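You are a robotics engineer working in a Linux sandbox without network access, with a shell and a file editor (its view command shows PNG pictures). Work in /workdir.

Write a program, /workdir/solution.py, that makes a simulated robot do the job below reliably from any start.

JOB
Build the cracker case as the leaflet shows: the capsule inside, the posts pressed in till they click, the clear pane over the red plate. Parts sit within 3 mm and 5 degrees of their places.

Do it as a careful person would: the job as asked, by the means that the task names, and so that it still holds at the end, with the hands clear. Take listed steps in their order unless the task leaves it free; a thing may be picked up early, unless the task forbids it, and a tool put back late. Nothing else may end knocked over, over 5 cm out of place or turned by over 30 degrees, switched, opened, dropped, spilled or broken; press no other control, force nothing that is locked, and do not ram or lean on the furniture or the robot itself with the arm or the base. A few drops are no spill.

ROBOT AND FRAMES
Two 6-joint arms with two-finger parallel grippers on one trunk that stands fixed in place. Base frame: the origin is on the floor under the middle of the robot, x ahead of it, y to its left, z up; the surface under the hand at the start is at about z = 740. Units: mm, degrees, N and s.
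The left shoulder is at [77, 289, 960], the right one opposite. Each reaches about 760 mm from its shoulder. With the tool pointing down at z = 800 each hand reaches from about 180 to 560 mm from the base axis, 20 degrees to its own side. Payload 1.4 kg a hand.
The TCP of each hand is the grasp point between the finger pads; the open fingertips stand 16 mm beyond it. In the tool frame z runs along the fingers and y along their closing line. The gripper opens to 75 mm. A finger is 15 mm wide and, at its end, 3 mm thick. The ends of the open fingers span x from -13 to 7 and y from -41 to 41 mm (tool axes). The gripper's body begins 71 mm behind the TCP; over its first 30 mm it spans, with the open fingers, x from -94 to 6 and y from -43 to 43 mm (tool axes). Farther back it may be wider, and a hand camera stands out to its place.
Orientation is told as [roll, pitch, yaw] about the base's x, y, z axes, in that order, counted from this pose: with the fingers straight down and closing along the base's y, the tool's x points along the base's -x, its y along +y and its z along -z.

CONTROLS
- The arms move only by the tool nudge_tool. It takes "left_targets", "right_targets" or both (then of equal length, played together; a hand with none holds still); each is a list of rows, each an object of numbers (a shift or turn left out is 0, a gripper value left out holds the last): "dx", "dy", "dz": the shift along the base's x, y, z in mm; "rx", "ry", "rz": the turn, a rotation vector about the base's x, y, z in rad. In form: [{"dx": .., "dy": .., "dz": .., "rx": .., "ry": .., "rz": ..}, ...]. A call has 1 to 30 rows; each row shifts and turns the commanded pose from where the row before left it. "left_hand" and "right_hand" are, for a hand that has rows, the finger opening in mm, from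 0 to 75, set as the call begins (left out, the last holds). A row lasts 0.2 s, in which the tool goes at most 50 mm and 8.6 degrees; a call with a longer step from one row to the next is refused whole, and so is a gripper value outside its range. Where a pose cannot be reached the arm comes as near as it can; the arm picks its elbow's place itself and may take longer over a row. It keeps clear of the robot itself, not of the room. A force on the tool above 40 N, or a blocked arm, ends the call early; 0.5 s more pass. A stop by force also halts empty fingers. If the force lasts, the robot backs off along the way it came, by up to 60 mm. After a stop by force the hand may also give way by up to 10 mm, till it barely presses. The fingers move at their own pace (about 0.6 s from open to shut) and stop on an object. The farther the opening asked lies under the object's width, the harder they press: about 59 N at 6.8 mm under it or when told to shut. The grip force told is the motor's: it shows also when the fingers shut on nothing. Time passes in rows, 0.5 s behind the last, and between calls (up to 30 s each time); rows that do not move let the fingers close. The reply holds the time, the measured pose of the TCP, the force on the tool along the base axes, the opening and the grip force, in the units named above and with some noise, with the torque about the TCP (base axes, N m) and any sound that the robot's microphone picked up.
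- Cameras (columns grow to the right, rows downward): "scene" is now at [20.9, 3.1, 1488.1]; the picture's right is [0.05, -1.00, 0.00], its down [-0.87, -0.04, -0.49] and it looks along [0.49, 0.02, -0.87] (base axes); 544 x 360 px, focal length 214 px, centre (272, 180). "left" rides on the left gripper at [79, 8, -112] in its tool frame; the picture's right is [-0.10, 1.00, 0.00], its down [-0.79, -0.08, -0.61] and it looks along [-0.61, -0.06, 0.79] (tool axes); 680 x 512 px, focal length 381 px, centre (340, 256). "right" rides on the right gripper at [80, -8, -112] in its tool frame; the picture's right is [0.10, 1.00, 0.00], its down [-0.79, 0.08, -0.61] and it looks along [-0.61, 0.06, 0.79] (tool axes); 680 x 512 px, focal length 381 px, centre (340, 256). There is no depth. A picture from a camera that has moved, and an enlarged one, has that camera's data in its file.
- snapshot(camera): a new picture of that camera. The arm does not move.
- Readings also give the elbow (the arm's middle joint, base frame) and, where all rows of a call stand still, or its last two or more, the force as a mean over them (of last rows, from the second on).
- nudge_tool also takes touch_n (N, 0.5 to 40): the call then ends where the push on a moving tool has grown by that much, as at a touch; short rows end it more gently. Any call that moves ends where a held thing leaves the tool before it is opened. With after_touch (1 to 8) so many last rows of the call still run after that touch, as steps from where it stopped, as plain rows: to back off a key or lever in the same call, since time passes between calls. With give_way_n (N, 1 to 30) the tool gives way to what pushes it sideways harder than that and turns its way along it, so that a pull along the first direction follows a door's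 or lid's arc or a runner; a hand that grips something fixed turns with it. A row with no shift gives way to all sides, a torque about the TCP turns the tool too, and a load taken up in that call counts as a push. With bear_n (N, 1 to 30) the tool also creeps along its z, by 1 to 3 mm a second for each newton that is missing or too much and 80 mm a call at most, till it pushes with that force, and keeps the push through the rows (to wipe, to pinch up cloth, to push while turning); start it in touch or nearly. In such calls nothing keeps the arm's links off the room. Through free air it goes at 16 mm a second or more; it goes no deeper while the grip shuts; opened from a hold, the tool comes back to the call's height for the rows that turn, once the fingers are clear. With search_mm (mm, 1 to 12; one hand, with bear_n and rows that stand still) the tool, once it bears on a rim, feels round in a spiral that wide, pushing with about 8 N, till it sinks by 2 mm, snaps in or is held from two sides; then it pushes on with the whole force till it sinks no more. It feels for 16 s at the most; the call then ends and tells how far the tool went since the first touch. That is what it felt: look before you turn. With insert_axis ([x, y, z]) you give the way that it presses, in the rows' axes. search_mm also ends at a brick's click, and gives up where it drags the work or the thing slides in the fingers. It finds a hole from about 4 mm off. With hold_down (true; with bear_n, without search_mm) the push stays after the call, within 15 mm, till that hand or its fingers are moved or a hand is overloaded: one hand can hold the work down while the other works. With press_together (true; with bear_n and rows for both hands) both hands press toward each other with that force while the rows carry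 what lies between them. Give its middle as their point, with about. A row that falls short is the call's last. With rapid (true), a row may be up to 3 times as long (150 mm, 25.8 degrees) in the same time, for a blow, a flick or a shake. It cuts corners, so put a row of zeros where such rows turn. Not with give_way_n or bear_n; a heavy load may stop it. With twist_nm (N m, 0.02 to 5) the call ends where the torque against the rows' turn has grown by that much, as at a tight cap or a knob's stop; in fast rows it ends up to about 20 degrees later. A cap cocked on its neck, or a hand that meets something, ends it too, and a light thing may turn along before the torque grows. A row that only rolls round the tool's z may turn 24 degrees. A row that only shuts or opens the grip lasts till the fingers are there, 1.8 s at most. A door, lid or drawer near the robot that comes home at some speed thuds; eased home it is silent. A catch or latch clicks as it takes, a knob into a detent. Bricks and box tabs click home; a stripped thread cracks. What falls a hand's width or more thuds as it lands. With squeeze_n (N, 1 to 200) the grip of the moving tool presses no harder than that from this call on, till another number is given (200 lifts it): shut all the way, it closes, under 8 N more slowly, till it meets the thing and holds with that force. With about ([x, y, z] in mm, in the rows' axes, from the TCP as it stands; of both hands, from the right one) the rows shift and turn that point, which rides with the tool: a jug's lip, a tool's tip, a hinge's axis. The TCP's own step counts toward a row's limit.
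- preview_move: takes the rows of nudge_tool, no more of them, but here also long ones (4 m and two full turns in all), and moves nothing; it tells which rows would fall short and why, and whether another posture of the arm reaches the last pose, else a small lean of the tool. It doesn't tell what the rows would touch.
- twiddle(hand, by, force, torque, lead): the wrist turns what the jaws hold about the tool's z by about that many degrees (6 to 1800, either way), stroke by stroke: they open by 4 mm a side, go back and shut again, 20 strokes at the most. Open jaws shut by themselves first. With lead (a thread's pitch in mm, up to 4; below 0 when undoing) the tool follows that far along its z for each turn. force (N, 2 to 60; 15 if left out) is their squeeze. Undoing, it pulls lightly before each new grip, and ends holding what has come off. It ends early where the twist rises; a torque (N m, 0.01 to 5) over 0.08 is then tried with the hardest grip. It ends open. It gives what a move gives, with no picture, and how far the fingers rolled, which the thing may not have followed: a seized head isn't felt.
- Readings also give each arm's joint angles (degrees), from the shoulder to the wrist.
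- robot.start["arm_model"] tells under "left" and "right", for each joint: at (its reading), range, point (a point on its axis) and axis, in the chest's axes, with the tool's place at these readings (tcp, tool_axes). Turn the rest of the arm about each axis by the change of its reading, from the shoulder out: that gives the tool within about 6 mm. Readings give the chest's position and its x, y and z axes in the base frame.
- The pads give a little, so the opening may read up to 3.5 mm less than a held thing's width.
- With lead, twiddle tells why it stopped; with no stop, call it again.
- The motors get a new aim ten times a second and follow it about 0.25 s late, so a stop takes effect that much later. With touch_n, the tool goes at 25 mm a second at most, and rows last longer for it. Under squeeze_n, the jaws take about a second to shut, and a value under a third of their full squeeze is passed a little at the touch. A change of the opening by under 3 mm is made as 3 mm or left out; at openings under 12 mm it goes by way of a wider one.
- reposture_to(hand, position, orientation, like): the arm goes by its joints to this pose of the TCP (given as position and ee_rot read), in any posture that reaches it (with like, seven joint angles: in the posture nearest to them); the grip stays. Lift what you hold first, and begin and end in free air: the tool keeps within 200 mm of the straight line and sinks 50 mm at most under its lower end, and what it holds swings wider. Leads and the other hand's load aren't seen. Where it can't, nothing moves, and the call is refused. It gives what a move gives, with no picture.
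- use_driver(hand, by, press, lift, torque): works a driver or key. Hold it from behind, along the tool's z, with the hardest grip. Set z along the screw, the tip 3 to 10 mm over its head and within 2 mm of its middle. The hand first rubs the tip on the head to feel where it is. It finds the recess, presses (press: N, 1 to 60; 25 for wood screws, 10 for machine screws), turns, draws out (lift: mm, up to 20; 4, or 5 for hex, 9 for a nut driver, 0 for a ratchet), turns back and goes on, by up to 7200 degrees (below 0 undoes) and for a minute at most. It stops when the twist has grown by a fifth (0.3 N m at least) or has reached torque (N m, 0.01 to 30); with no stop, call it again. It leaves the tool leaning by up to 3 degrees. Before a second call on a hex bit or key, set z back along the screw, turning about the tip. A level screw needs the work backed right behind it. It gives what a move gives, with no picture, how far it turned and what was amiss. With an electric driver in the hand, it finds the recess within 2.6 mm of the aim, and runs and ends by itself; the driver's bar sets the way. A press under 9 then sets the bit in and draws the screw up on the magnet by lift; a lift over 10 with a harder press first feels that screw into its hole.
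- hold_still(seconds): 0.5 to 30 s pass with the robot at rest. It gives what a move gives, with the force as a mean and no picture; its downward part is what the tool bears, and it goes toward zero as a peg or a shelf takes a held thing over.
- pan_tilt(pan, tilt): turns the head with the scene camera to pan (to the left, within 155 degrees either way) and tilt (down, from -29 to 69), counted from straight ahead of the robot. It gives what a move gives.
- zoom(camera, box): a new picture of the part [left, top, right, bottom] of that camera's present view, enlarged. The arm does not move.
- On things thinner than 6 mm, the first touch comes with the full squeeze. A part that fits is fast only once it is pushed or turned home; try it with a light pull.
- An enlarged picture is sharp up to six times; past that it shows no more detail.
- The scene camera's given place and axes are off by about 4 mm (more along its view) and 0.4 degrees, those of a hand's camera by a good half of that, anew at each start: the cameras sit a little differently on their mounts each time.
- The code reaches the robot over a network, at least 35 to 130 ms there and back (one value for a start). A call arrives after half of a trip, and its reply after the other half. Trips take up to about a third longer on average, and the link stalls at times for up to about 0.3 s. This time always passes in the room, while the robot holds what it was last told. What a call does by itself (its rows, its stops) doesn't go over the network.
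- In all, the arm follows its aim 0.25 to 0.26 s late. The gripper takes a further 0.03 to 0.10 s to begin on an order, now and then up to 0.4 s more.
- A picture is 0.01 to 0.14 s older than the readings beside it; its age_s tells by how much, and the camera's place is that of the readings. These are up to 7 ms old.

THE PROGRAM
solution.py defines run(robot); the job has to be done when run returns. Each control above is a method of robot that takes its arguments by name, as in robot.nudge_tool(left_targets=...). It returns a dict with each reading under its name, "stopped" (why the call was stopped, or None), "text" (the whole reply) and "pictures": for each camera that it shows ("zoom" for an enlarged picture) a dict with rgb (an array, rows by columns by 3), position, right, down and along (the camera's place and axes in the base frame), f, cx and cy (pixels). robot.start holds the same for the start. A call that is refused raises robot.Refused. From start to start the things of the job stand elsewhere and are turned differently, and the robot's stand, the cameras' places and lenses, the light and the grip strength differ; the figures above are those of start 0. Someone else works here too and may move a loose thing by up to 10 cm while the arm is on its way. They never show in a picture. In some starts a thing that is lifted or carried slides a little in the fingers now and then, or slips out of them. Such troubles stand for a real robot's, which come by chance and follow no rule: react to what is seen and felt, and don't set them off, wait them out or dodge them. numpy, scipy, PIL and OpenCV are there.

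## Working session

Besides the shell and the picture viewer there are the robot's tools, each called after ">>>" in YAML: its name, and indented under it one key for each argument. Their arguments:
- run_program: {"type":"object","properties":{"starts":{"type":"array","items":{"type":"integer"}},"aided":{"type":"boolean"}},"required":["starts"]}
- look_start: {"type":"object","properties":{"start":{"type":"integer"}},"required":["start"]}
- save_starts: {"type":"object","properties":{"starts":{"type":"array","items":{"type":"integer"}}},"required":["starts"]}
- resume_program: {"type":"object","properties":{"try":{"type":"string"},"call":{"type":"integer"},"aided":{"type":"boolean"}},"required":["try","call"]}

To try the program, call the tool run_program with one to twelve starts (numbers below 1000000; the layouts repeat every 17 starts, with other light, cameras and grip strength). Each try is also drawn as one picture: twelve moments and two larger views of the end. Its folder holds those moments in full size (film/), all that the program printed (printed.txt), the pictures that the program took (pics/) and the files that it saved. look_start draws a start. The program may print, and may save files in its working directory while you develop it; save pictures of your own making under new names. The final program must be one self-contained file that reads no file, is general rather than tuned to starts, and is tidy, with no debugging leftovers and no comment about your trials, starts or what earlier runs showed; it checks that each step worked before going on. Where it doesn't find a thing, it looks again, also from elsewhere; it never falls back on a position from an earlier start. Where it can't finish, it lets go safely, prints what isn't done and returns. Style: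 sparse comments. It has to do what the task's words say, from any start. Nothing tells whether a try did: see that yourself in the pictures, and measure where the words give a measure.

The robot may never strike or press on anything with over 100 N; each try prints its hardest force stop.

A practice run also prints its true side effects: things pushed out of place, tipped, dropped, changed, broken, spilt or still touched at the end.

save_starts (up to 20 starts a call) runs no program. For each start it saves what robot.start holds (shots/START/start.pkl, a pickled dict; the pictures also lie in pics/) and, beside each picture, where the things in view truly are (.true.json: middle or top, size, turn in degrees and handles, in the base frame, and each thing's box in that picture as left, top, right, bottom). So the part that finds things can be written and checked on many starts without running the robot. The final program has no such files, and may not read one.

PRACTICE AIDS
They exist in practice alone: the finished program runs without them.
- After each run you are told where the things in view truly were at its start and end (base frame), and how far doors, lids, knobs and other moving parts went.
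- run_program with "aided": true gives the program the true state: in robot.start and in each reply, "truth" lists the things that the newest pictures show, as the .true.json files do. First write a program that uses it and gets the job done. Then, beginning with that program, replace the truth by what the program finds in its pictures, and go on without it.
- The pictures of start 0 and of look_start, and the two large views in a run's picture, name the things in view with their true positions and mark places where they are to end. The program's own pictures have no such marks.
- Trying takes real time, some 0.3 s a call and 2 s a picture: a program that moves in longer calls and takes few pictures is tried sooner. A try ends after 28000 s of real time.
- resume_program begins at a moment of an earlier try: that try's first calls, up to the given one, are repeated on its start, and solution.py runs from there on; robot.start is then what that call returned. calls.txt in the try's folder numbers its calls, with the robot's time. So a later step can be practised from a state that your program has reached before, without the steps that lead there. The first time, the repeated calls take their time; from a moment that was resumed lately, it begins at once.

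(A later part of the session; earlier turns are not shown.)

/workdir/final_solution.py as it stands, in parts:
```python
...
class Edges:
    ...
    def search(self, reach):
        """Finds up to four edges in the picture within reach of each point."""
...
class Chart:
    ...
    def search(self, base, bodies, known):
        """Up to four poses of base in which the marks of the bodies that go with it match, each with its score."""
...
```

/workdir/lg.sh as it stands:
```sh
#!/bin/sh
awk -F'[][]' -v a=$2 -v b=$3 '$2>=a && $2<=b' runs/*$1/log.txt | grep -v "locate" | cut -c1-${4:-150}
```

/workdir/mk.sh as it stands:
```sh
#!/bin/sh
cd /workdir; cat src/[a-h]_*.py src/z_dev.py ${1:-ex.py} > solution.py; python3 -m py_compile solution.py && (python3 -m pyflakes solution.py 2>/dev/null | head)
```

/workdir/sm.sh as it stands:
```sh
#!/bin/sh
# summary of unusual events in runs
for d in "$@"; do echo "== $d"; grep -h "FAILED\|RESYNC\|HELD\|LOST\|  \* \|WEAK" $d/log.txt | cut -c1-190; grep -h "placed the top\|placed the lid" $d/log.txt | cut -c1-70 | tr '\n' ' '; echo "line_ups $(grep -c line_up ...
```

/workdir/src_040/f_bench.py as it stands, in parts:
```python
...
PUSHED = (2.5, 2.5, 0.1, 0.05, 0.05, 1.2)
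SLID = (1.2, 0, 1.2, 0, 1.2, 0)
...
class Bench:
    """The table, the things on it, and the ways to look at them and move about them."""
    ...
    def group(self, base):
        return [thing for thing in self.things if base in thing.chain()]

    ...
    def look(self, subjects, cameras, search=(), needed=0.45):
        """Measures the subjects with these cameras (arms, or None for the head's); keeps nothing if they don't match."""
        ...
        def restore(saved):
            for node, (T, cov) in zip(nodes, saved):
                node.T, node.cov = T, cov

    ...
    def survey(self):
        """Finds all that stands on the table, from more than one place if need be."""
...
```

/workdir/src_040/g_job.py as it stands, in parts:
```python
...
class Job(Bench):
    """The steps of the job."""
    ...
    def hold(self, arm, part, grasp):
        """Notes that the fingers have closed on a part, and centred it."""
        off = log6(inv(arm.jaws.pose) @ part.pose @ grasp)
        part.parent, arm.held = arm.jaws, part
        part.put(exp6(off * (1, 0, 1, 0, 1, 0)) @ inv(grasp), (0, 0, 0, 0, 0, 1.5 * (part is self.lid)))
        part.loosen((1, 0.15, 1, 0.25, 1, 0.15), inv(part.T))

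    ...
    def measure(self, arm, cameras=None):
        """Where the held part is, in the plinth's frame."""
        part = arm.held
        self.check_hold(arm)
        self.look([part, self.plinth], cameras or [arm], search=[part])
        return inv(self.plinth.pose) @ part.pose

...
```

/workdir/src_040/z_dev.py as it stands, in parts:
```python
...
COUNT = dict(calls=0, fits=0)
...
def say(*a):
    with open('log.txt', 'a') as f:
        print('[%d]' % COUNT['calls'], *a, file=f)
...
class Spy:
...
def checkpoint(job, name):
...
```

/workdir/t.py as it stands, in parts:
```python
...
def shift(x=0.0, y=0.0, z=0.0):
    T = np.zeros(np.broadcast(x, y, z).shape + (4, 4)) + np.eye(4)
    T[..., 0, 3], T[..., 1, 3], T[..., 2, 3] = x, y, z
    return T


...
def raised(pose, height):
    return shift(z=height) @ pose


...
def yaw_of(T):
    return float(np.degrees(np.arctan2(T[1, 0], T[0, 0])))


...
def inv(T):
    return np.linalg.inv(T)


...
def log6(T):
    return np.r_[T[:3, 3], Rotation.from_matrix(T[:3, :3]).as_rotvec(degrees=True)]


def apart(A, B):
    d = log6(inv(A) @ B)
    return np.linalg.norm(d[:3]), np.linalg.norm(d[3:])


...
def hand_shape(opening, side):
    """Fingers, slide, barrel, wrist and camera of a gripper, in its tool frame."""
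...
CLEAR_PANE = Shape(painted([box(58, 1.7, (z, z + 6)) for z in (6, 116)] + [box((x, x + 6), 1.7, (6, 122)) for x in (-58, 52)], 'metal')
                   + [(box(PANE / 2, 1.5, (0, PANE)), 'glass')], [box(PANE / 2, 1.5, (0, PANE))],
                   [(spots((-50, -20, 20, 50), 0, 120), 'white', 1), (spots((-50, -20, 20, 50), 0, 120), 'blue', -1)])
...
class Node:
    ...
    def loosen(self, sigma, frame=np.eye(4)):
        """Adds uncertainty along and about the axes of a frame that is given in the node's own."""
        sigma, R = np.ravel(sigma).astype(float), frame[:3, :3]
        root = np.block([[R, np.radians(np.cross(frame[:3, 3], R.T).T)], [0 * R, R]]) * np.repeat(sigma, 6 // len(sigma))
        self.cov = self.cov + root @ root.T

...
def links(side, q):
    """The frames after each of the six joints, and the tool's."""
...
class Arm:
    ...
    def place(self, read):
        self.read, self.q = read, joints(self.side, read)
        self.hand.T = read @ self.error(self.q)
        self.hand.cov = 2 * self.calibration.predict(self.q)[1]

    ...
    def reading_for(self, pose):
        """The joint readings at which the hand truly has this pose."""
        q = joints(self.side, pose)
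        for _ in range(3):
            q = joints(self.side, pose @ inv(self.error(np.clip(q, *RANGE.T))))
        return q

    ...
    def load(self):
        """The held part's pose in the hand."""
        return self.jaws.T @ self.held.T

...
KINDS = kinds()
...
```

```bash
cd /workdir && ./sm.sh runs/042_start161; ./lg.sh 042_start161 33 62; echo ...; ./lg.sh 042_start161 270 312; ls runs/042_start161/*.pkl
```

```text
== runs/042_start161
[35]   * nudge_tool stopped in row 2 (right hand): the held thing left the tool; the commanded pose is now the measured one []
[36] FAILED place_plinth the right arm was stopped: stopped in row 2 (right hand): the held thing left the tool; the commanded pose is now the measured one
[326] placed the top frame [-0.3  0.2 -0.3  0.2 -0.1  0.3] [349] placed the lid [ 0.  -0.9  0.5 -0.1  0.1  0.3] line_ups 23 entered 7 ends 20 press 4
[33] slide [ 7.5  1.2  1.7  0.9 -1.5 -0.5] [3.9 3.  1.6] [ 0.5  0.3  1.   6.1  1.2 -1.7]
[34] slide [ 4.9  2.3  2.   0.6 -1.1 -0.4] [4.9 3.3 1.5] [ 0.3  0.1  1.6  4.7  0.9 -1.2]
[35]   * nudge_tool stopped in row 2 (right hand): the held thing left the tool; the commanded pose is now the measured one []
[36] FAILED place_plinth the right arm was stopped: stopped in row 2 (right hand): the held thing left the tool; the commanded pose is now the measure
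[46] fit 29 0.0s  plin:0.94/0.93 <he plinth 2.2mm 1.2d>
[46] fit 30 0.0s  plin:0.93/0.93 <he plinth 24.0mm 1.1d>
[46] fit 31 0.0s 
[46] fit 32 0.0s 
[46] fit 33 0.0s 
[46] fit 34 0.0s 
[46] fit 35 0.0s 
[46] fit 36 0.0s 
[46] fit 37 0.0s 
[46] fit 38 0.0s 
[46] fit 39 0.0s 
[46] fit 40 0.0s 
[46] fit 41 0.1s 
[46] fit 42 0.1s 
[46] fit 43 0.1s 
[46] fit 44 0.1s 
[46] fit 45 0.1s 
[46] fit 46 0.1s 
[46] fit 47 0.1s 
[49] fit 48 0.5s  plin:0.84/0.83 <he plinth 1.1mm 0.2d>
[49] plinth [401.  -78.6 766.8] 176.75784522820453 -> [401.  -78.6 766.8] 176.75784522820453
[49] == checkpoint place_plinth sim 80 real 110
[49] choose [0.3 0.5 1.2 0.5 0.5 0.7 1.3 0.7 0.5 0.5 1.1 0.5 0.2 0.4 0.9 0.4] (3, 1, 2, 0) 3
[49] take a post right tilt 12 [  0.   0. 118.] place [70. 70.  0.  0.  0.  0.]
[51] fit 49 0.3s  post:0.93/0.91 <ight hand 2.9mm 0.6d>
[52] at grasp [ 0.1 -2.9  0.6 -0.3  0.   0.3]
[53] width 19.3
[55] overlook -8.87156379033943 270.0 42.0 0.0 340.0 61.19827438995722 -0.0 99.0
[58] fit 50 0.7s  plin:0.80/0.78 <he plinth 1.7mm 0.1d> post:0.88/0.89 <left hand 4.4mm 3.0d> <ight hand 3.8mm 0.4d>
[61] fit 51 0.7s  plin:0.81/0.78 post:0.85/0.83
[61] line_up [0.4 0.3 1.3] [ 0.  -0.1  0.1] inhand [  1.6   0.  116.9] jaws [ 2.3 -0.  -0.2]
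[62] entered -0.07875556050055366 [-0.8 -1.4  5.4]
[62] press 17
...
[270] fit 106 0.2s  pane:0.84/0.68
[271] at grasp [-1.3 -2.  -0.8  0.1  0.1  0.5]
[272] width 2.2
[274] overlook -8.588535540337954 285.0 42.0 0.0 340.0 48.83121856184286 -0.0 99.0
[277] fit 107 0.5s  plin:0.82/0.81 pane:0.83/0.78 <lear pane 2.3mm 0.4d> pane:0.68/0.23 <left hand 2.3mm 0.2d> <ight hand 2.1mm 0.1d>
[277] ends [ 56.7   2.4  24.4 -70.2   2.7  40.9] [-0.2  7.4 -0.1] [-0.1 -0.2  1.2]
[280] fit 108 0.5s  plin:0.82/0.81 pane:0.86/0.86 pane:0.84/0.26
[280] line_up [ 2.5 -1.   1.6] [-0.3 -0.4  0.2] inhand [  0.2   0.2 118.4] jaws [ 2.3 -0.1 -0.2]
[283] fit 109 0.6s  plin:0.84/0.82 pane:0.86/0.86 pane:0.83/0.26
[283] line_up [ 1.1 -0.   2.7] [-0.  -0.3 -0.3] inhand [  0.5   0.3 118.6] jaws [ 2.3 -0.1 -0.2]
[286] fit 110 0.5s  plin:0.83/0.82 pane:0.85/0.86 pane:0.82/0.27
[286] ends [ 64.2  -0.5  -7.5 -62.7  -0.4   9.3] [-0.2  7.5 -0.1] [ 1.8  0.6 -1.4]
[289] fit 111 0.5s  plin:0.83/0.81 pane:0.87/0.89 pane:0.85/0.28 <ight hand 1.6mm 0.3d>
[289] ends [ 64.1  -0.5 -16.6 -63.6  -1.4  -7.1] [-0.4  4.2  0.4] [-1.2 -2.  -1.3]
[292] fit 112 0.6s  plin:0.83/0.81 pane:0.83/0.84 pane:0.88/0.28
[292] ends [ 64.1  -0.3 -29.9 -63.8  -0.6 -29.1] [-0.5  0.3  0.1] [-2.7 -2.5 -2.2]
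[296] fit 113 0.7s  plin:0.84/0.85 pane:0.78/0.73 <lear pane 1.4mm 0.1d> <ight hand 1.5mm 0.2d>
[296] ends [  63.8   -1.5 -129.4  -64.1   -1.8 -128.2] [-0.6  0.6  0.2] [0.5 1.3 4.3]
[301] fit 114 0.6s  plin:0.82/0.79 pane:0.76/0.67 <ight hand 1.3mm 0.2d>
[301] placed the clear pane [ 0.1 -0.4  0.2  0.2 -0.   0.1]
[301] == checkpoint set_pane sim 536 real 765
[301] choose [2.2] (0,) 0
[301] take the top frame left tilt 20 [-68.   0.  23.] place [  0.    0.  118.5   0.    0.    0. ]
[304] fit 115 0.2s  fram:0.83/0.84 <top frame 3.0mm 0.3d> <left hand 2.8mm 0.6d>
[305] at grasp [ 1.5  3.1 -0.4  0.   0.1  0. ]
[306] width 35.8
[308] overlook -8.66564263454335 75.0 42.0 0.0 340.0 47.825208952402505 -0.0 99.0
[311] fit 116 0.6s  plin:0.63/0.55 <he plinth 1.4mm 0.1d> fram:0.87/0.82 post:0.31/0.31 <left hand 2.2mm 0.1d> <ight hand 1.5mm 0.2d>
[311] fit 117 0.6s  plin:0.64/0.56 <he plinth 1.4mm 0.0d> fram:0.87/0.82 post:0.31/0.31 <left hand 2.2mm 0.1d> <ight hand 1.4mm 0.2d>
runs/042_start161/ck_121_set_post.pkl
runs/042_start161/ck_144_set_post.pkl
runs/042_start161/ck_157_draw_rack.pkl
runs/042_start161/ck_193_set_pane.pkl
runs/042_start161/ck_228_set_pane.pkl
runs/042_start161/ck_264_set_pane.pkl
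runs/042_start161/ck_26_set_capsule.pkl
runs/042_start161/ck_301_set_pane.pkl
runs/042_start161/ck_326_set_cover.pkl
runs/042_start161/ck_349_set_cover.pkl
runs/042_start161/ck_49_place_plinth.pkl
runs/042_start161/ck_67_set_post.pkl
runs/042_start161/ck_96_set_post.pkl
runs/042_start161/log.pkl
```

```bash
cd /workdir && python3 -c "
import cv2, numpy as np
n=['319_right','320_left','322_right','323_left']
ims=[]
for k in n:
    im=cv2.imread('runs/041_start161/pics/%s.png'%k)[:400,140:540]; im=cv2.resize(im,None,fx=1.8,fy=1.8,interpolation=cv2.INTER_CUBIC); cv2.putText(im,k,(5,20),0,.7,(0,255,255),2); ims.append(im)
cv2.imwrite('m.png',np.vstack([np.hstack(ims[i:i+2]) for i in range(0,4,2)]))
"
```

```text
(no output)
```

View /workdir/m.png

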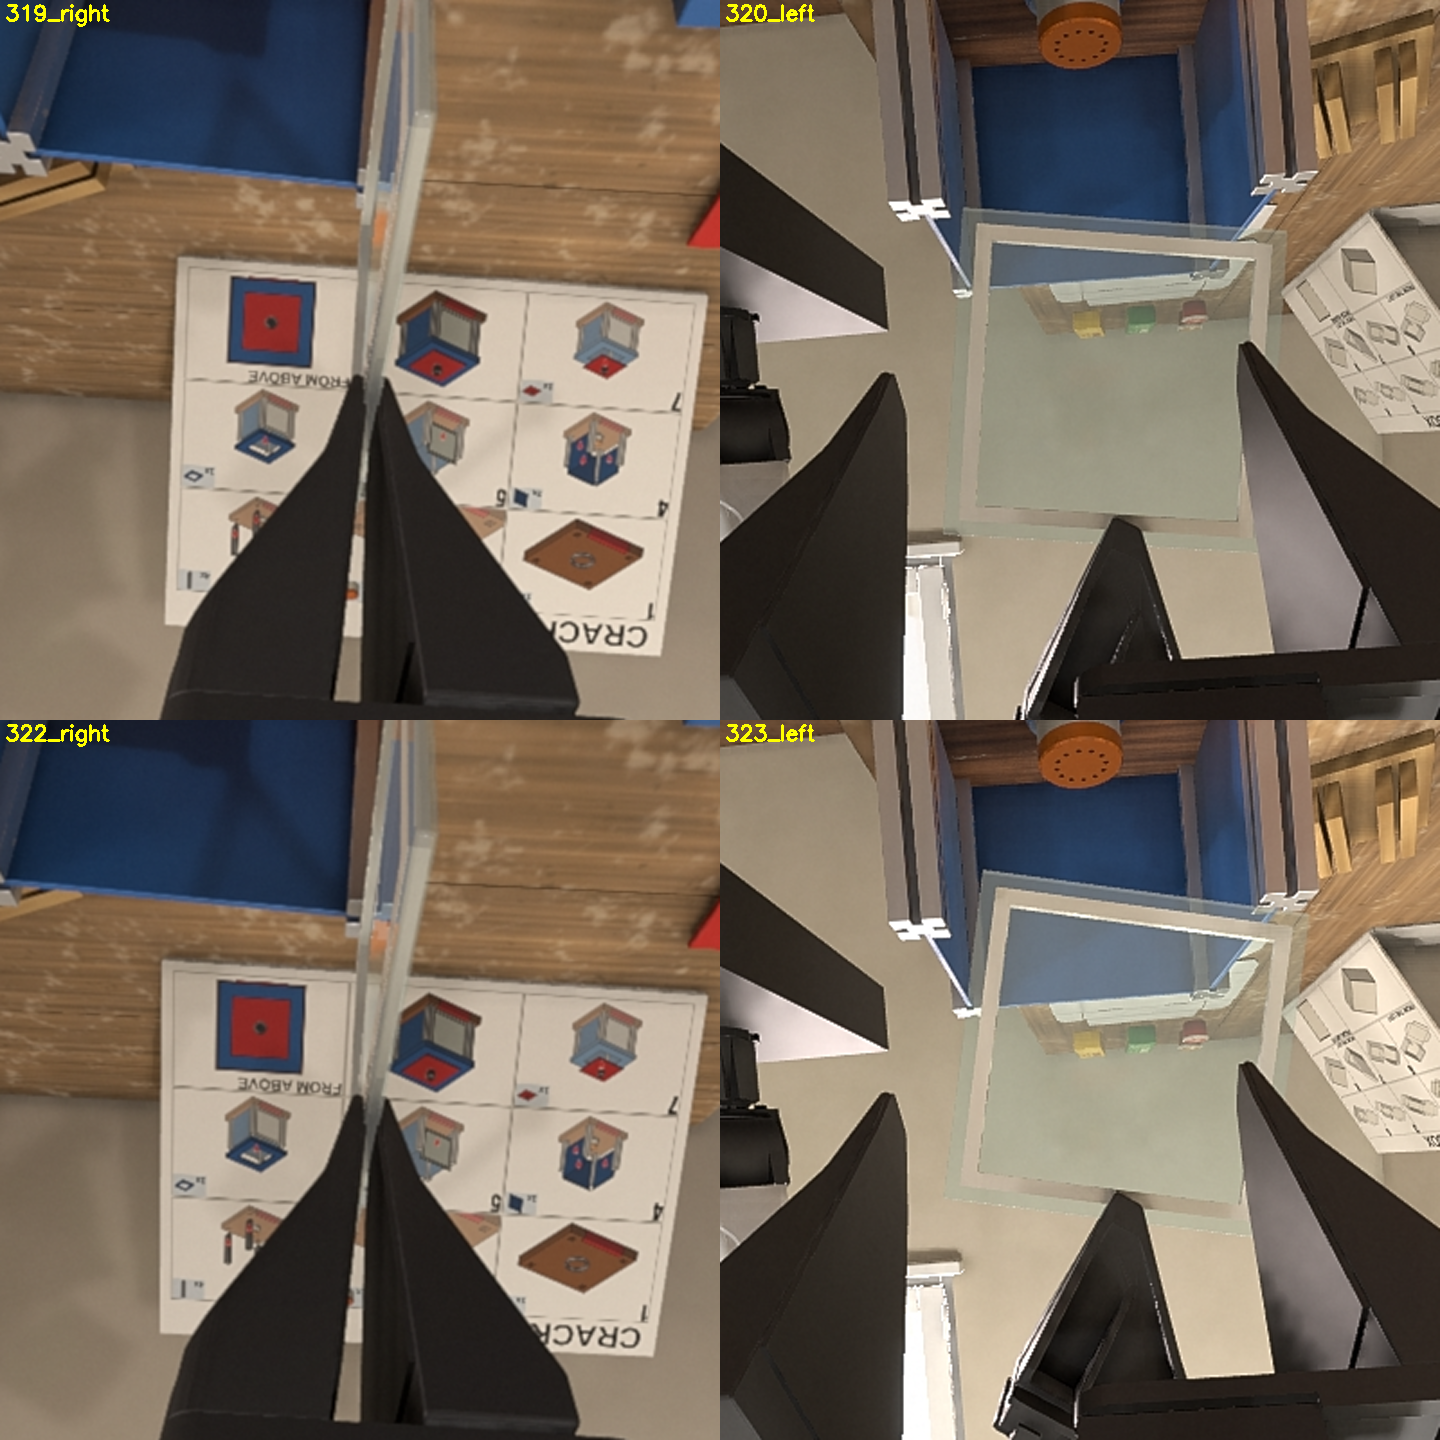

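```bash
cd /workdir && python3 - <<'E'
import glob,re
for d in sorted(glob.glob('runs/0[234]*_start*')):
    try: L=open(d+'/log.txt').read().split('\n')
    except: continue
    cur=None; out=[]
    for l in L:
        m=re.search(r'take (.*?) (left|right) tilt (\S+) \[(.*?)\]',l)
        if m: cur=(m.group(1),[float(v) for v in m.group(4).split()]); first=True
        if 'hand over' in l or 'hand_over' in l: cur=None
        m=re.search(r'inhand \[(.*?)\]',l)
        if m and cur:
            v=[float(x) for x in m.group(1).split()]
            dz=v[2]-cur[1][2]; dx=abs(v[0])-abs(cur[1][0]); dy=abs(v[1])-abs(cur[1][1])
            if max(abs(dz),abs(dx),abs(dy))>4.2 and first: out.append('%s%s(%.0f %.0f %.0f)'%(l.split(']')[0][1:],cur[0][-5:],dx,dy,dz)); first=False
    if out: print(d[5:],*out)
E
cat runs/041_start161/pics/313_right.json; grep -n "def look" -A40 src/f_bench.py | head -5; sed -n 345,395p final_solution.py
```

```text
020_start35 209 pane(36 0 0)
020_start36 114 post(2 0 -5)
023_start39 305e lid(0 2 5)
023_start43 128 pane(1 0 4)
024_start54 248 pane(0 0 10) 284 pane(1 0 10)
024_start59 176 pane(0 0 8) 293frame(2 0 10)
024_start60 60 post(2 0 18) 174 pane(3 0 20)
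024_start61 349e lid(2 0 4)
024_start62 357e lid(1 1 4)
024_start63 318e lid(5 0 6)
025_start104 184 pane(2 0 6)
025_start106 266 pane(0 0 7)
025_start107 69 post(2 0 -4) 155 pane(1 0 7)
025_start83 270frame(0 1 8)
025_start99 204 pane(1 0 5)
028_start114 147 pane(4 0 4) 257 pane(0 0 5) 288frame(1 0 6)
028_start115 260 pane(4 0 -1)
028_start118 90 post(0 0 5)
028_start142 265 pane(1 0 4)
029_start125 280 pane(-20 0 13)
030_start123 87 post(2 0 4) 165 pane(4 0 6)
030_start124 210 pane(2 0 18)
030_start126 133 pane(2 0 8) 236 pane(1 0 10)
030_start127 169 pane(0 0 6) 268frame(0 0 5)
030_start132 221 pane(2 0 5)
030_start139 140 post(4 0 -10)
030_start159 259 pane(2 0 5)
030_start176 95 post(0 0 -6)
032_start119 185 pane(0 0 6) 217 pane(1 0 20) 283 pane(2 0 4)
033_start128 160 pane(0 0 6) 262 pane(2 0 6) 302frame(0 0 4)
033_start130 186 pane(1 0 7)
033_start134 243 pane(1 0 7)
033_start135 210 pane(2 0 14)
033_start149 84 post(1 0 -6)
033_start156 133 post(2 0 4)
033_start193 306frame(-0 2 7)
{"position": [464.7, -180.1, 973.8], "right": [0.8838, 0.466, -0.0408], "down": [0.2544, -0.4055, 0.878], "along": [0.3926, -0.7864, -0.477], "f": 381.0, "cx": 340.0, "cy": 256.0, "age_s": 0.092}93:    def look(self, subjects, cameras, search=(), needed=0.45):
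94-        """Measures the subjects with these cameras (arms, or None for the head's); keeps nothing if they don't match."""
95-        views = [self.picture(arm, None if arm else self.corners(subjects)) for arm in cameras]
96-        arms = [arm for arm in self.arms if arm.held or arm in cameras]
97-        nodes = self.things + [node for arm in self.arms for node in (arm.hand, arm.jaws)] + [self.head]
        pixels = view.project(apply(T, points))
        keep = view.inside(pixels, 4) & (depth > 25)
        edge, direction, points, depth, pixels = (a[keep] for a in (edge, direction, points, depth, pixels))
        tangent = view.project(apply(T, points + direction * 0.01)) - pixels
        normal = tangent[:, ::-1] * (1, -1) / (np.linalg.norm(tangent, axis=1, keepdims=True) + 1e-12)
        rays = np.vstack([pixels + normal * k for k in (-0.05, 0.05, -1.8, 1.8)])
        d, paint, facing = (a.reshape(4, len(pixels), *a.shape[1:]) for a in view.cast(rays, scene))
        touches = np.abs(d[:2] - depth) < 1.0
        same = touches.all(0) & (paint[0] == paint[1]) & ((facing[0] * facing[1]).sum(1) > 0.9)
        keep = touches.any(0) & (d[:2].min(0) > depth - 1.0) & ~same & (paint != PAINT['robot']).all(0)
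        self.points, self.normal, self.pixels, self.depth, edge = (a[keep] for a in (points, normal, pixels, depth, edge))
        step = (SHADES[paint[1]] - SHADES[paint[0]])[keep]
        size = np.linalg.norm(step, axis=1)
        self.known = (size > 0.3) & ((paint[0] == paint[2]) & (paint[1] == paint[3]))[keep]
        self.step = step / np.maximum(size, 0.3)[:, None]
        self.full = np.where(self.known, np.clip(0.4 * size, 0.12, 0.3), 0.09)
        self.trust = np.where(self.known, 1.0, 0.4) / np.sqrt(np.maximum(np.bincount(edge)[edge] / 3, 1))

    def __len__(self):
        return len(self.points)

    def response(self, change):
        """How well changes of shade across the points (points, ..., 3) match the expected ones; 1 is good."""
        shape = (-1,) + (1,) * (change.ndim - 2)
        signed = (change * self.step.reshape(shape + (3,))).sum(-1)
        plain = np.sqrt((change * change).sum(-1))
        return np.where(self.known.reshape(shape), signed, plain) / self.full.reshape(shape)

    def search(self, reach):
        """Finds up to four edges in the picture within reach of each point."""
        s = np.arange(-reach - 4, reach + 5, dtype=float)
        n = self.normal[:, None]
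        line = self.pixels[:, None] + n * s[:, None]
        profile = np.mean([cv2.remap(self.view.smooth, (line + k * n[..., ::-1] * (1, -1)).astype(np.float32), None,
                                     cv2.INTER_LINEAR, borderMode=cv2.BORDER_REPLICATE) for k in (-2, -1, 0, 1, 2)], 0)
        shade = np.log(profile + 20) @ FEATURES
        r = self.response(shade[:, 2:] - shade[:, :-2]) * 1.6
        peak = np.where((r[:, 3:-3] >= r[:, 2:-4]) & (r[:, 3:-3] > r[:, 4:-2]), r[:, 3:-3], 0)
        best = np.argsort(-peak, axis=1)[:, :4]
        rows = np.arange(len(peak))[:, None]
        strength = peak[rows, best]
        self.strength = np.clip(strength - 0.3, 0, 1) * np.sqrt(np.maximum(strength, 0) / (strength[:, :1] + 1e-6))
        slope = np.linalg.norm(profile[:, 2:] - profile[:, :-2], axis=2)
        best = best + 3
        best += np.argmax([slope[rows, best + k] for k in (-1, 0, 1)], 0) - 1
        a, b, c = (slope[rows, best + k] for k in (-1, 0, 1))
        self.offset = s[1:-1][best] + np.clip((a - c) / np.minimum(2 * (a - 2 * b + c), -1e-6), -0.6, 0.6)

    def misfit(self):
        now = self.view.project(apply(self.body.pose, self.points))
        return self.offset - ((now - self.pixels) * self.normal).sum(1)[:, None]
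```

```bash
cd /workdir && sed -n 60,135p src/f_bench.py; grep -n "def measure" -A10 src/g_job.py; ./lg.sh 042_start161 264 270; cat > off161.py <<'E'
import json
def pic(run, name):
    d = json.load(open('/workdir/runs/%s/pics/%s.json' % (run, name)))
    d['rgb'] = cv2.imread('/workdir/runs/%s/pics/%s.png' % (run, name))[:, :, ::-1]
    return d
class Fake:
    Refused = KeyError
    def __init__(s, run): s.run, s.q = run, []
    def snapshot(s, camera): return dict(pictures={camera: pic(s.run, s.q.pop(0))})
    def zoom(s, camera, box): return dict(pictures={'zoom': pic(s.run, s.q.pop(0))})
    def pan_tilt(s, **k): pass
def setup():
    r = Fake('041_start161')
    j = restore(r, '/workdir/runs/042_start161/ck_264_set_pane.pkl')
    L, R = j.arms
    pane = j.panes[1]
    j.things.remove(pane)
    j.park = lambda arm: None
    for a in j.arms: a.place(links(a.side, np.array([50 * a.side, -8, 100, 80, 0, 0.0]))[6])
    j.plinth.T = shift(-40) @ j.plinth.T
    r.q = ['332_scene', '333_zoom', '334_zoom', '335_zoom']
    j.survey()
    j.things.append(pane)
    print('plinth', j.plinth.at, yaw_of(j.plinth.pose), 'rack', j.rack.at, yaw_of(j.rack.pose))
    for n in ('311_right', '313_right'):
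        r.q = [n]; j.look([pane], [R], search=[j.rack])
    kind = KINDS[CLEAR_PANE]
    d = [apart(raised(pane.pose @ g, kind.lift - 6), R.hand.pose) for g in kind.grasps]
    k = np.argmin([a + 3 * b for a, b in d]); print(d[k], kind.grasps[k])
    R.place(links(R.side, R.reading_for(pane.pose @ kind.grasps[k] @ inv(R.jaws.T)))[6])
    j.hold(R, pane, kind.grasps[k]); R.width = 2.2; R.hand.shape = hand_shape(2, R.side)
    return r, j, L, R, pane
if __name__ == '__main__':
    os.chdir('/tmp'); os.system('rm -rf fits log.txt')
    r, j, L, R, pane = setup()
    j.plinth.loosen(PUSHED); pane.loosen(SLID, inv(pane.T))
    T0_ = pane.T.copy()
    for q in (['319_right', '320_left'], ['322_right', '323_left'], ['338_right', '339_left'], ['341_right', '342_left']):
        r.q = list(q); say(q)
        try: j.measure(R, [R, L])
        except Failed as e: print(e)
        print(q, 'inhand', inv(pane.T)[:3, 3], log6(inv(T0_) @ pane.T)[3:], COUNT['fits'])
    os.system('tail -22 log.txt')
E
cat src/[a-h]_*.py src/z_dev.py off161.py > t.py; python3 t.py
```

```text
        if points is not None:
            pixels = np.clip(lens.project(points), 0, lens.size)
            half = lens.size / 2 * max(((np.ptp(pixels, axis=0) + 2 * margin) / lens.size).max(), 1 / 6)
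            if half[0] < 0.42 * lens.size[0]:
                middle = np.clip((pixels.min(0) + pixels.max(0)) / 2, half, lens.size - half)
                window = [int(v) for v in np.r_[middle - half, middle + half]]
                picture = self.robot.zoom(camera=name, box=window)['pictures']['zoom']
        if picture is None:
            picture = self.robot.snapshot(camera=name)['pictures'][name]
        if arm:
            arm.place(camera_pose(picture) @ inv(arm.camera.T))
        return View(picture, camera)

    def match(self, views, arms, search, slack):
        """Fits the hands and all things to the views, after the things in search are loosened by slack."""
        for base in self.bases:
            base.loosen(STANDING)
        for thing in self.things:
            if thing.parent:
                thing.loosen((0.08, 0.05))
        for thing in search:
            if thing.parent:
                thing.loosen(np.multiply(SLID, slack), inv(thing.T))
            else:
                thing.loosen(np.multiply(PUSHED, slack))
        self.head.loosen((0.1, 0.01))
        rough = [([view], self.standing, view.camera.parent) for view in views if view.camera.parent]
        rough += [(views, self.group(thing), thing) for thing in search]
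        rough += [([view for view in views if view.camera is arm.camera], [arm.held], arm.jaws) for arm in arms if arm.held]
        nodes = self.things + [arm.hand for arm in arms] + [arm.jaws for arm in arms if arm.held]
        nodes += [self.head] * any(view.camera is self.head for view in views)
        return fit(views, self.things, self.scene, nodes, rough)

    def look(self, subjects, cameras, search=(), needed=0.45):
        """Measures the subjects with these cameras (arms, or None for the head's); keeps nothing if they don't match."""
        views = [self.picture(arm, None if arm else self.corners(subjects)) for arm in cameras]
        arms = [arm for arm in self.arms if arm.held or arm in cameras]
        nodes = self.things + [node for arm in self.arms for node in (arm.hand, arm.jaws)] + [self.head]

        def state():
            return [(node.T, node.cov) for node in nodes]

        def restore(saved):
            for node, (T, cov) in zip(nodes, saved):
                node.T, node.cov = T, cov

        before, outcomes = state(), []
        for slack in (1, 3.5)[:1 + bool(search)]:
            restore(before)
            match = self.match(views, arms, search, slack)
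            weakest = min([match.weakest(thing) for thing in search if not thing.parent], default=1)
            shares = [min(match.share(thing), 0.2 + weakest) for thing in subjects]
            if weakest < 0.5: say('WEAK', subjects[0].name, weakest)
            outcomes.append((sum(shares) - 0.01 * slack, shares, match, state()))
            if min(shares, default=1) > 0.76:
                break
        _, shares, match, after = max(outcomes, key=lambda outcome: outcome[0])
        if min(shares, default=1) < needed:
            restore(before)
            raise Failed(subjects[np.argmin(shares)].name + ' is not seen where it was')
        restore(after)
        for arm in arms:
            if match.share(camera=arm.camera) > 0.4 or arm.held in subjects:
                arm.learn()
        return match

    def corners(self, things):
        return np.vstack([apply(thing.pose, outline(thing.shape)[:, :3]) for thing in things])

    def locate(self, base, chart, known):
        """Moves a thing to where its colours and edges match the chart best, if they match well."""
        group, before, outcomes = self.group(base), base.T, []
        heights = {before[2, 3]}
        if base in self.lost:
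            heights |= {TABLE, self.plinth.at[2], self.frame.at[2] + 20 if self.frame.parent else TABLE}
        for z in heights:
119:    def measure(self, arm, cameras=None):
120-        """Where the held part is, in the plinth's frame."""
121-        part = arm.held
122-        self.check_hold(arm)
123-        self.look([part, self.plinth], cameras or [arm], search=[part])
124-        return inv(self.plinth.pose) @ part.pose
125-
126-    def hand_for(self, arm, pose):
127-        return self.plinth.pose @ pose @ inv(arm.load)
128-
129-    def line_up(self, arm, pose, point, near, cameras=None, tries=4):
[264] fit 103 0.5s  plin:0.81/0.78 pane:0.60/0.45
[264] placed a blue pane [-0.  -0.2  0.5  0.3 -0.   0. ]
[264] == checkpoint set_pane sim 474 real 685
[264] choose [2.8] (0,) 0
[264] take the clear pane right tilt 32 [  0.   0. 115.] place [  0. -70.   0.   0.   0.   0.]
[268] fit 104 0.2s  pane:0.72/0.68 <ight hand 1.4mm 0.3d>
[268] fit 105 0.2s  pane:0.70/0.68 <ight hand 1.6mm 0.3d>
[270] fit 106 0.2s  pane:0.84/0.68
[264] fit 111 0.0s 
[264] locate the top frame [9.6 7.8 8.6 7.7 8.6 7.5 7.6 7.8 5.5 7.5]
[264] fit 112 0.0s 
[264] fit 113 0.0s 
[264] fit 114 0.0s 
[264] fit 115 0.0s 
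[264] fit 116 0.0s 
[264] locate the lid [9.3 9.5 8.3 9.5 8.3 9.5 7.3 9.5 5.5 8.7]
[264] fit 117 0.4s  <the lid 5.3mm 0.2d> pane:0.74/0.34
[264] fit 118 0.2s  pane:0.77/0.66 <ight hand 1.7mm 0.6d>
[264] fit 119 0.3s  pane:0.78/0.67 <ight hand 2.2mm 0.6d>
[264] fit 120 0.3s  pane:0.80/0.43
[264] ['319_right', '320_left']
[264] fit 121 0.6s  plin:0.82/0.76 <he plinth 1.8mm 0.3d> pane:0.86/0.23 pane:0.45/0.34 <lear pane 2.9mm 2.3d> <ight hand 3.7mm 0.4d>
[264] fit 122 0.6s  plin:0.81/0.75 <he plinth 1.9mm 0.3d> pane:0.88/0.23 pane:0.48/0.34 <lear pane 4.6mm 2.6d> <ight hand 3.7mm 0.4d>
[264] ['322_right', '323_left']
[264] fit 123 0.6s  plin:0.83/0.77 pane:0.87/0.25 pane:0.42/0.33
[264] fit 124 0.6s  plin:0.85/0.82 pane:0.87/0.25 pane:0.83/0.79 <lear pane 20.5mm 4.8d> <left hand 1.0mm 0.1d>
[264] ['338_right', '339_left']
[264] fit 125 0.6s  plin:0.87/0.84 pane:0.86/0.23 pane:0.82/0.81
[264] ['341_right', '342_left']
[264] fit 126 0.6s  plin:0.87/0.84 pane:0.84/0.25 pane:0.82/0.81 <ight hand 1.5mm 0.3d>
plinth [374.7 -86.9 764.9] 176.5053118229958 rack [ 531.  -273.5  740.6] -66.7490481169654
(np.float64(4.987423394434806), np.float64(0.8213466396559247)) [[ -0.9   0.    0.4   0. ]
 [  0.    1.    0.    0. ]
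 [ -0.4   0.   -0.9 115. ]
 [  0.    0.    0.    1. ]]
['319_right', '320_left'] inhand [ -1.7  -0.  115.5] [-0.2  2.2  0. ] 122
['322_right', '323_left'] inhand [  1.   -0.1 134.6] [-0.2 -2.5 -0.1] 124
['338_right', '339_left'] inhand [  1.   -0.3 134.8] [-0.1 -2.5 -0.1] 125
['341_right', '342_left'] inhand [  1.2  -0.2 134.5] [-0.2 -2.6 -0.3] 126
```

```bash
cd /workdir && cat > rec.py <<'E'

SEEN = {}
_picture = Bench.picture
def picture(self, arm=None, points=None, margin=12):
    v = _picture(self, arm, points, margin)
    SEEN.setdefault('views', []).append((arm and arm.name, arm and arm.read.copy(), cv2.imencode('.png', v.rgb)[1], v.f, v.centre))
    return v
Bench.picture = picture
_measure = Job.measure
def measure(self, arm, cameras=None):
    n = SEEN[id(arm.held)] = SEEN.get(id(arm.held), 0) + 1
    name = 'm%d_%d' % (COUNT['calls'], n)
    if n <= 2:
        k = COUNT['calls']; checkpoint(self, name); os.rename('ck_%d_%s.pkl' % (k, name), name + '_job.pkl')
    SEEN['views'] = []
    r = _measure(self, arm, cameras)
    if n <= 2: pickle.dump((arm.name, SEEN['views'], r), open(name + '_views.pkl', 'wb'))
    return r
Job.measure = measure
_run = run
def run(robot):
    _run(Spy(robot))
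E
./mk.sh rec.py; ls -la runs/042_start161/*.pkl | head -3; df -h /workdir | tail -1; nproc
```

```text
-rw-r--r-- 1 agent agent 3694002 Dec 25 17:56 runs/042_start161/ck_121_set_post.pkl
-rw-r--r-- 1 agent agent 3849419 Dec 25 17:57 runs/042_start161/ck_144_set_post.pkl
-rw-r--r-- 1 agent agent 3903462 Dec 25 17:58 runs/042_start161/ck_157_draw_rack.pkl
/dev/vda        252G   13G   69G  16% /
2
```

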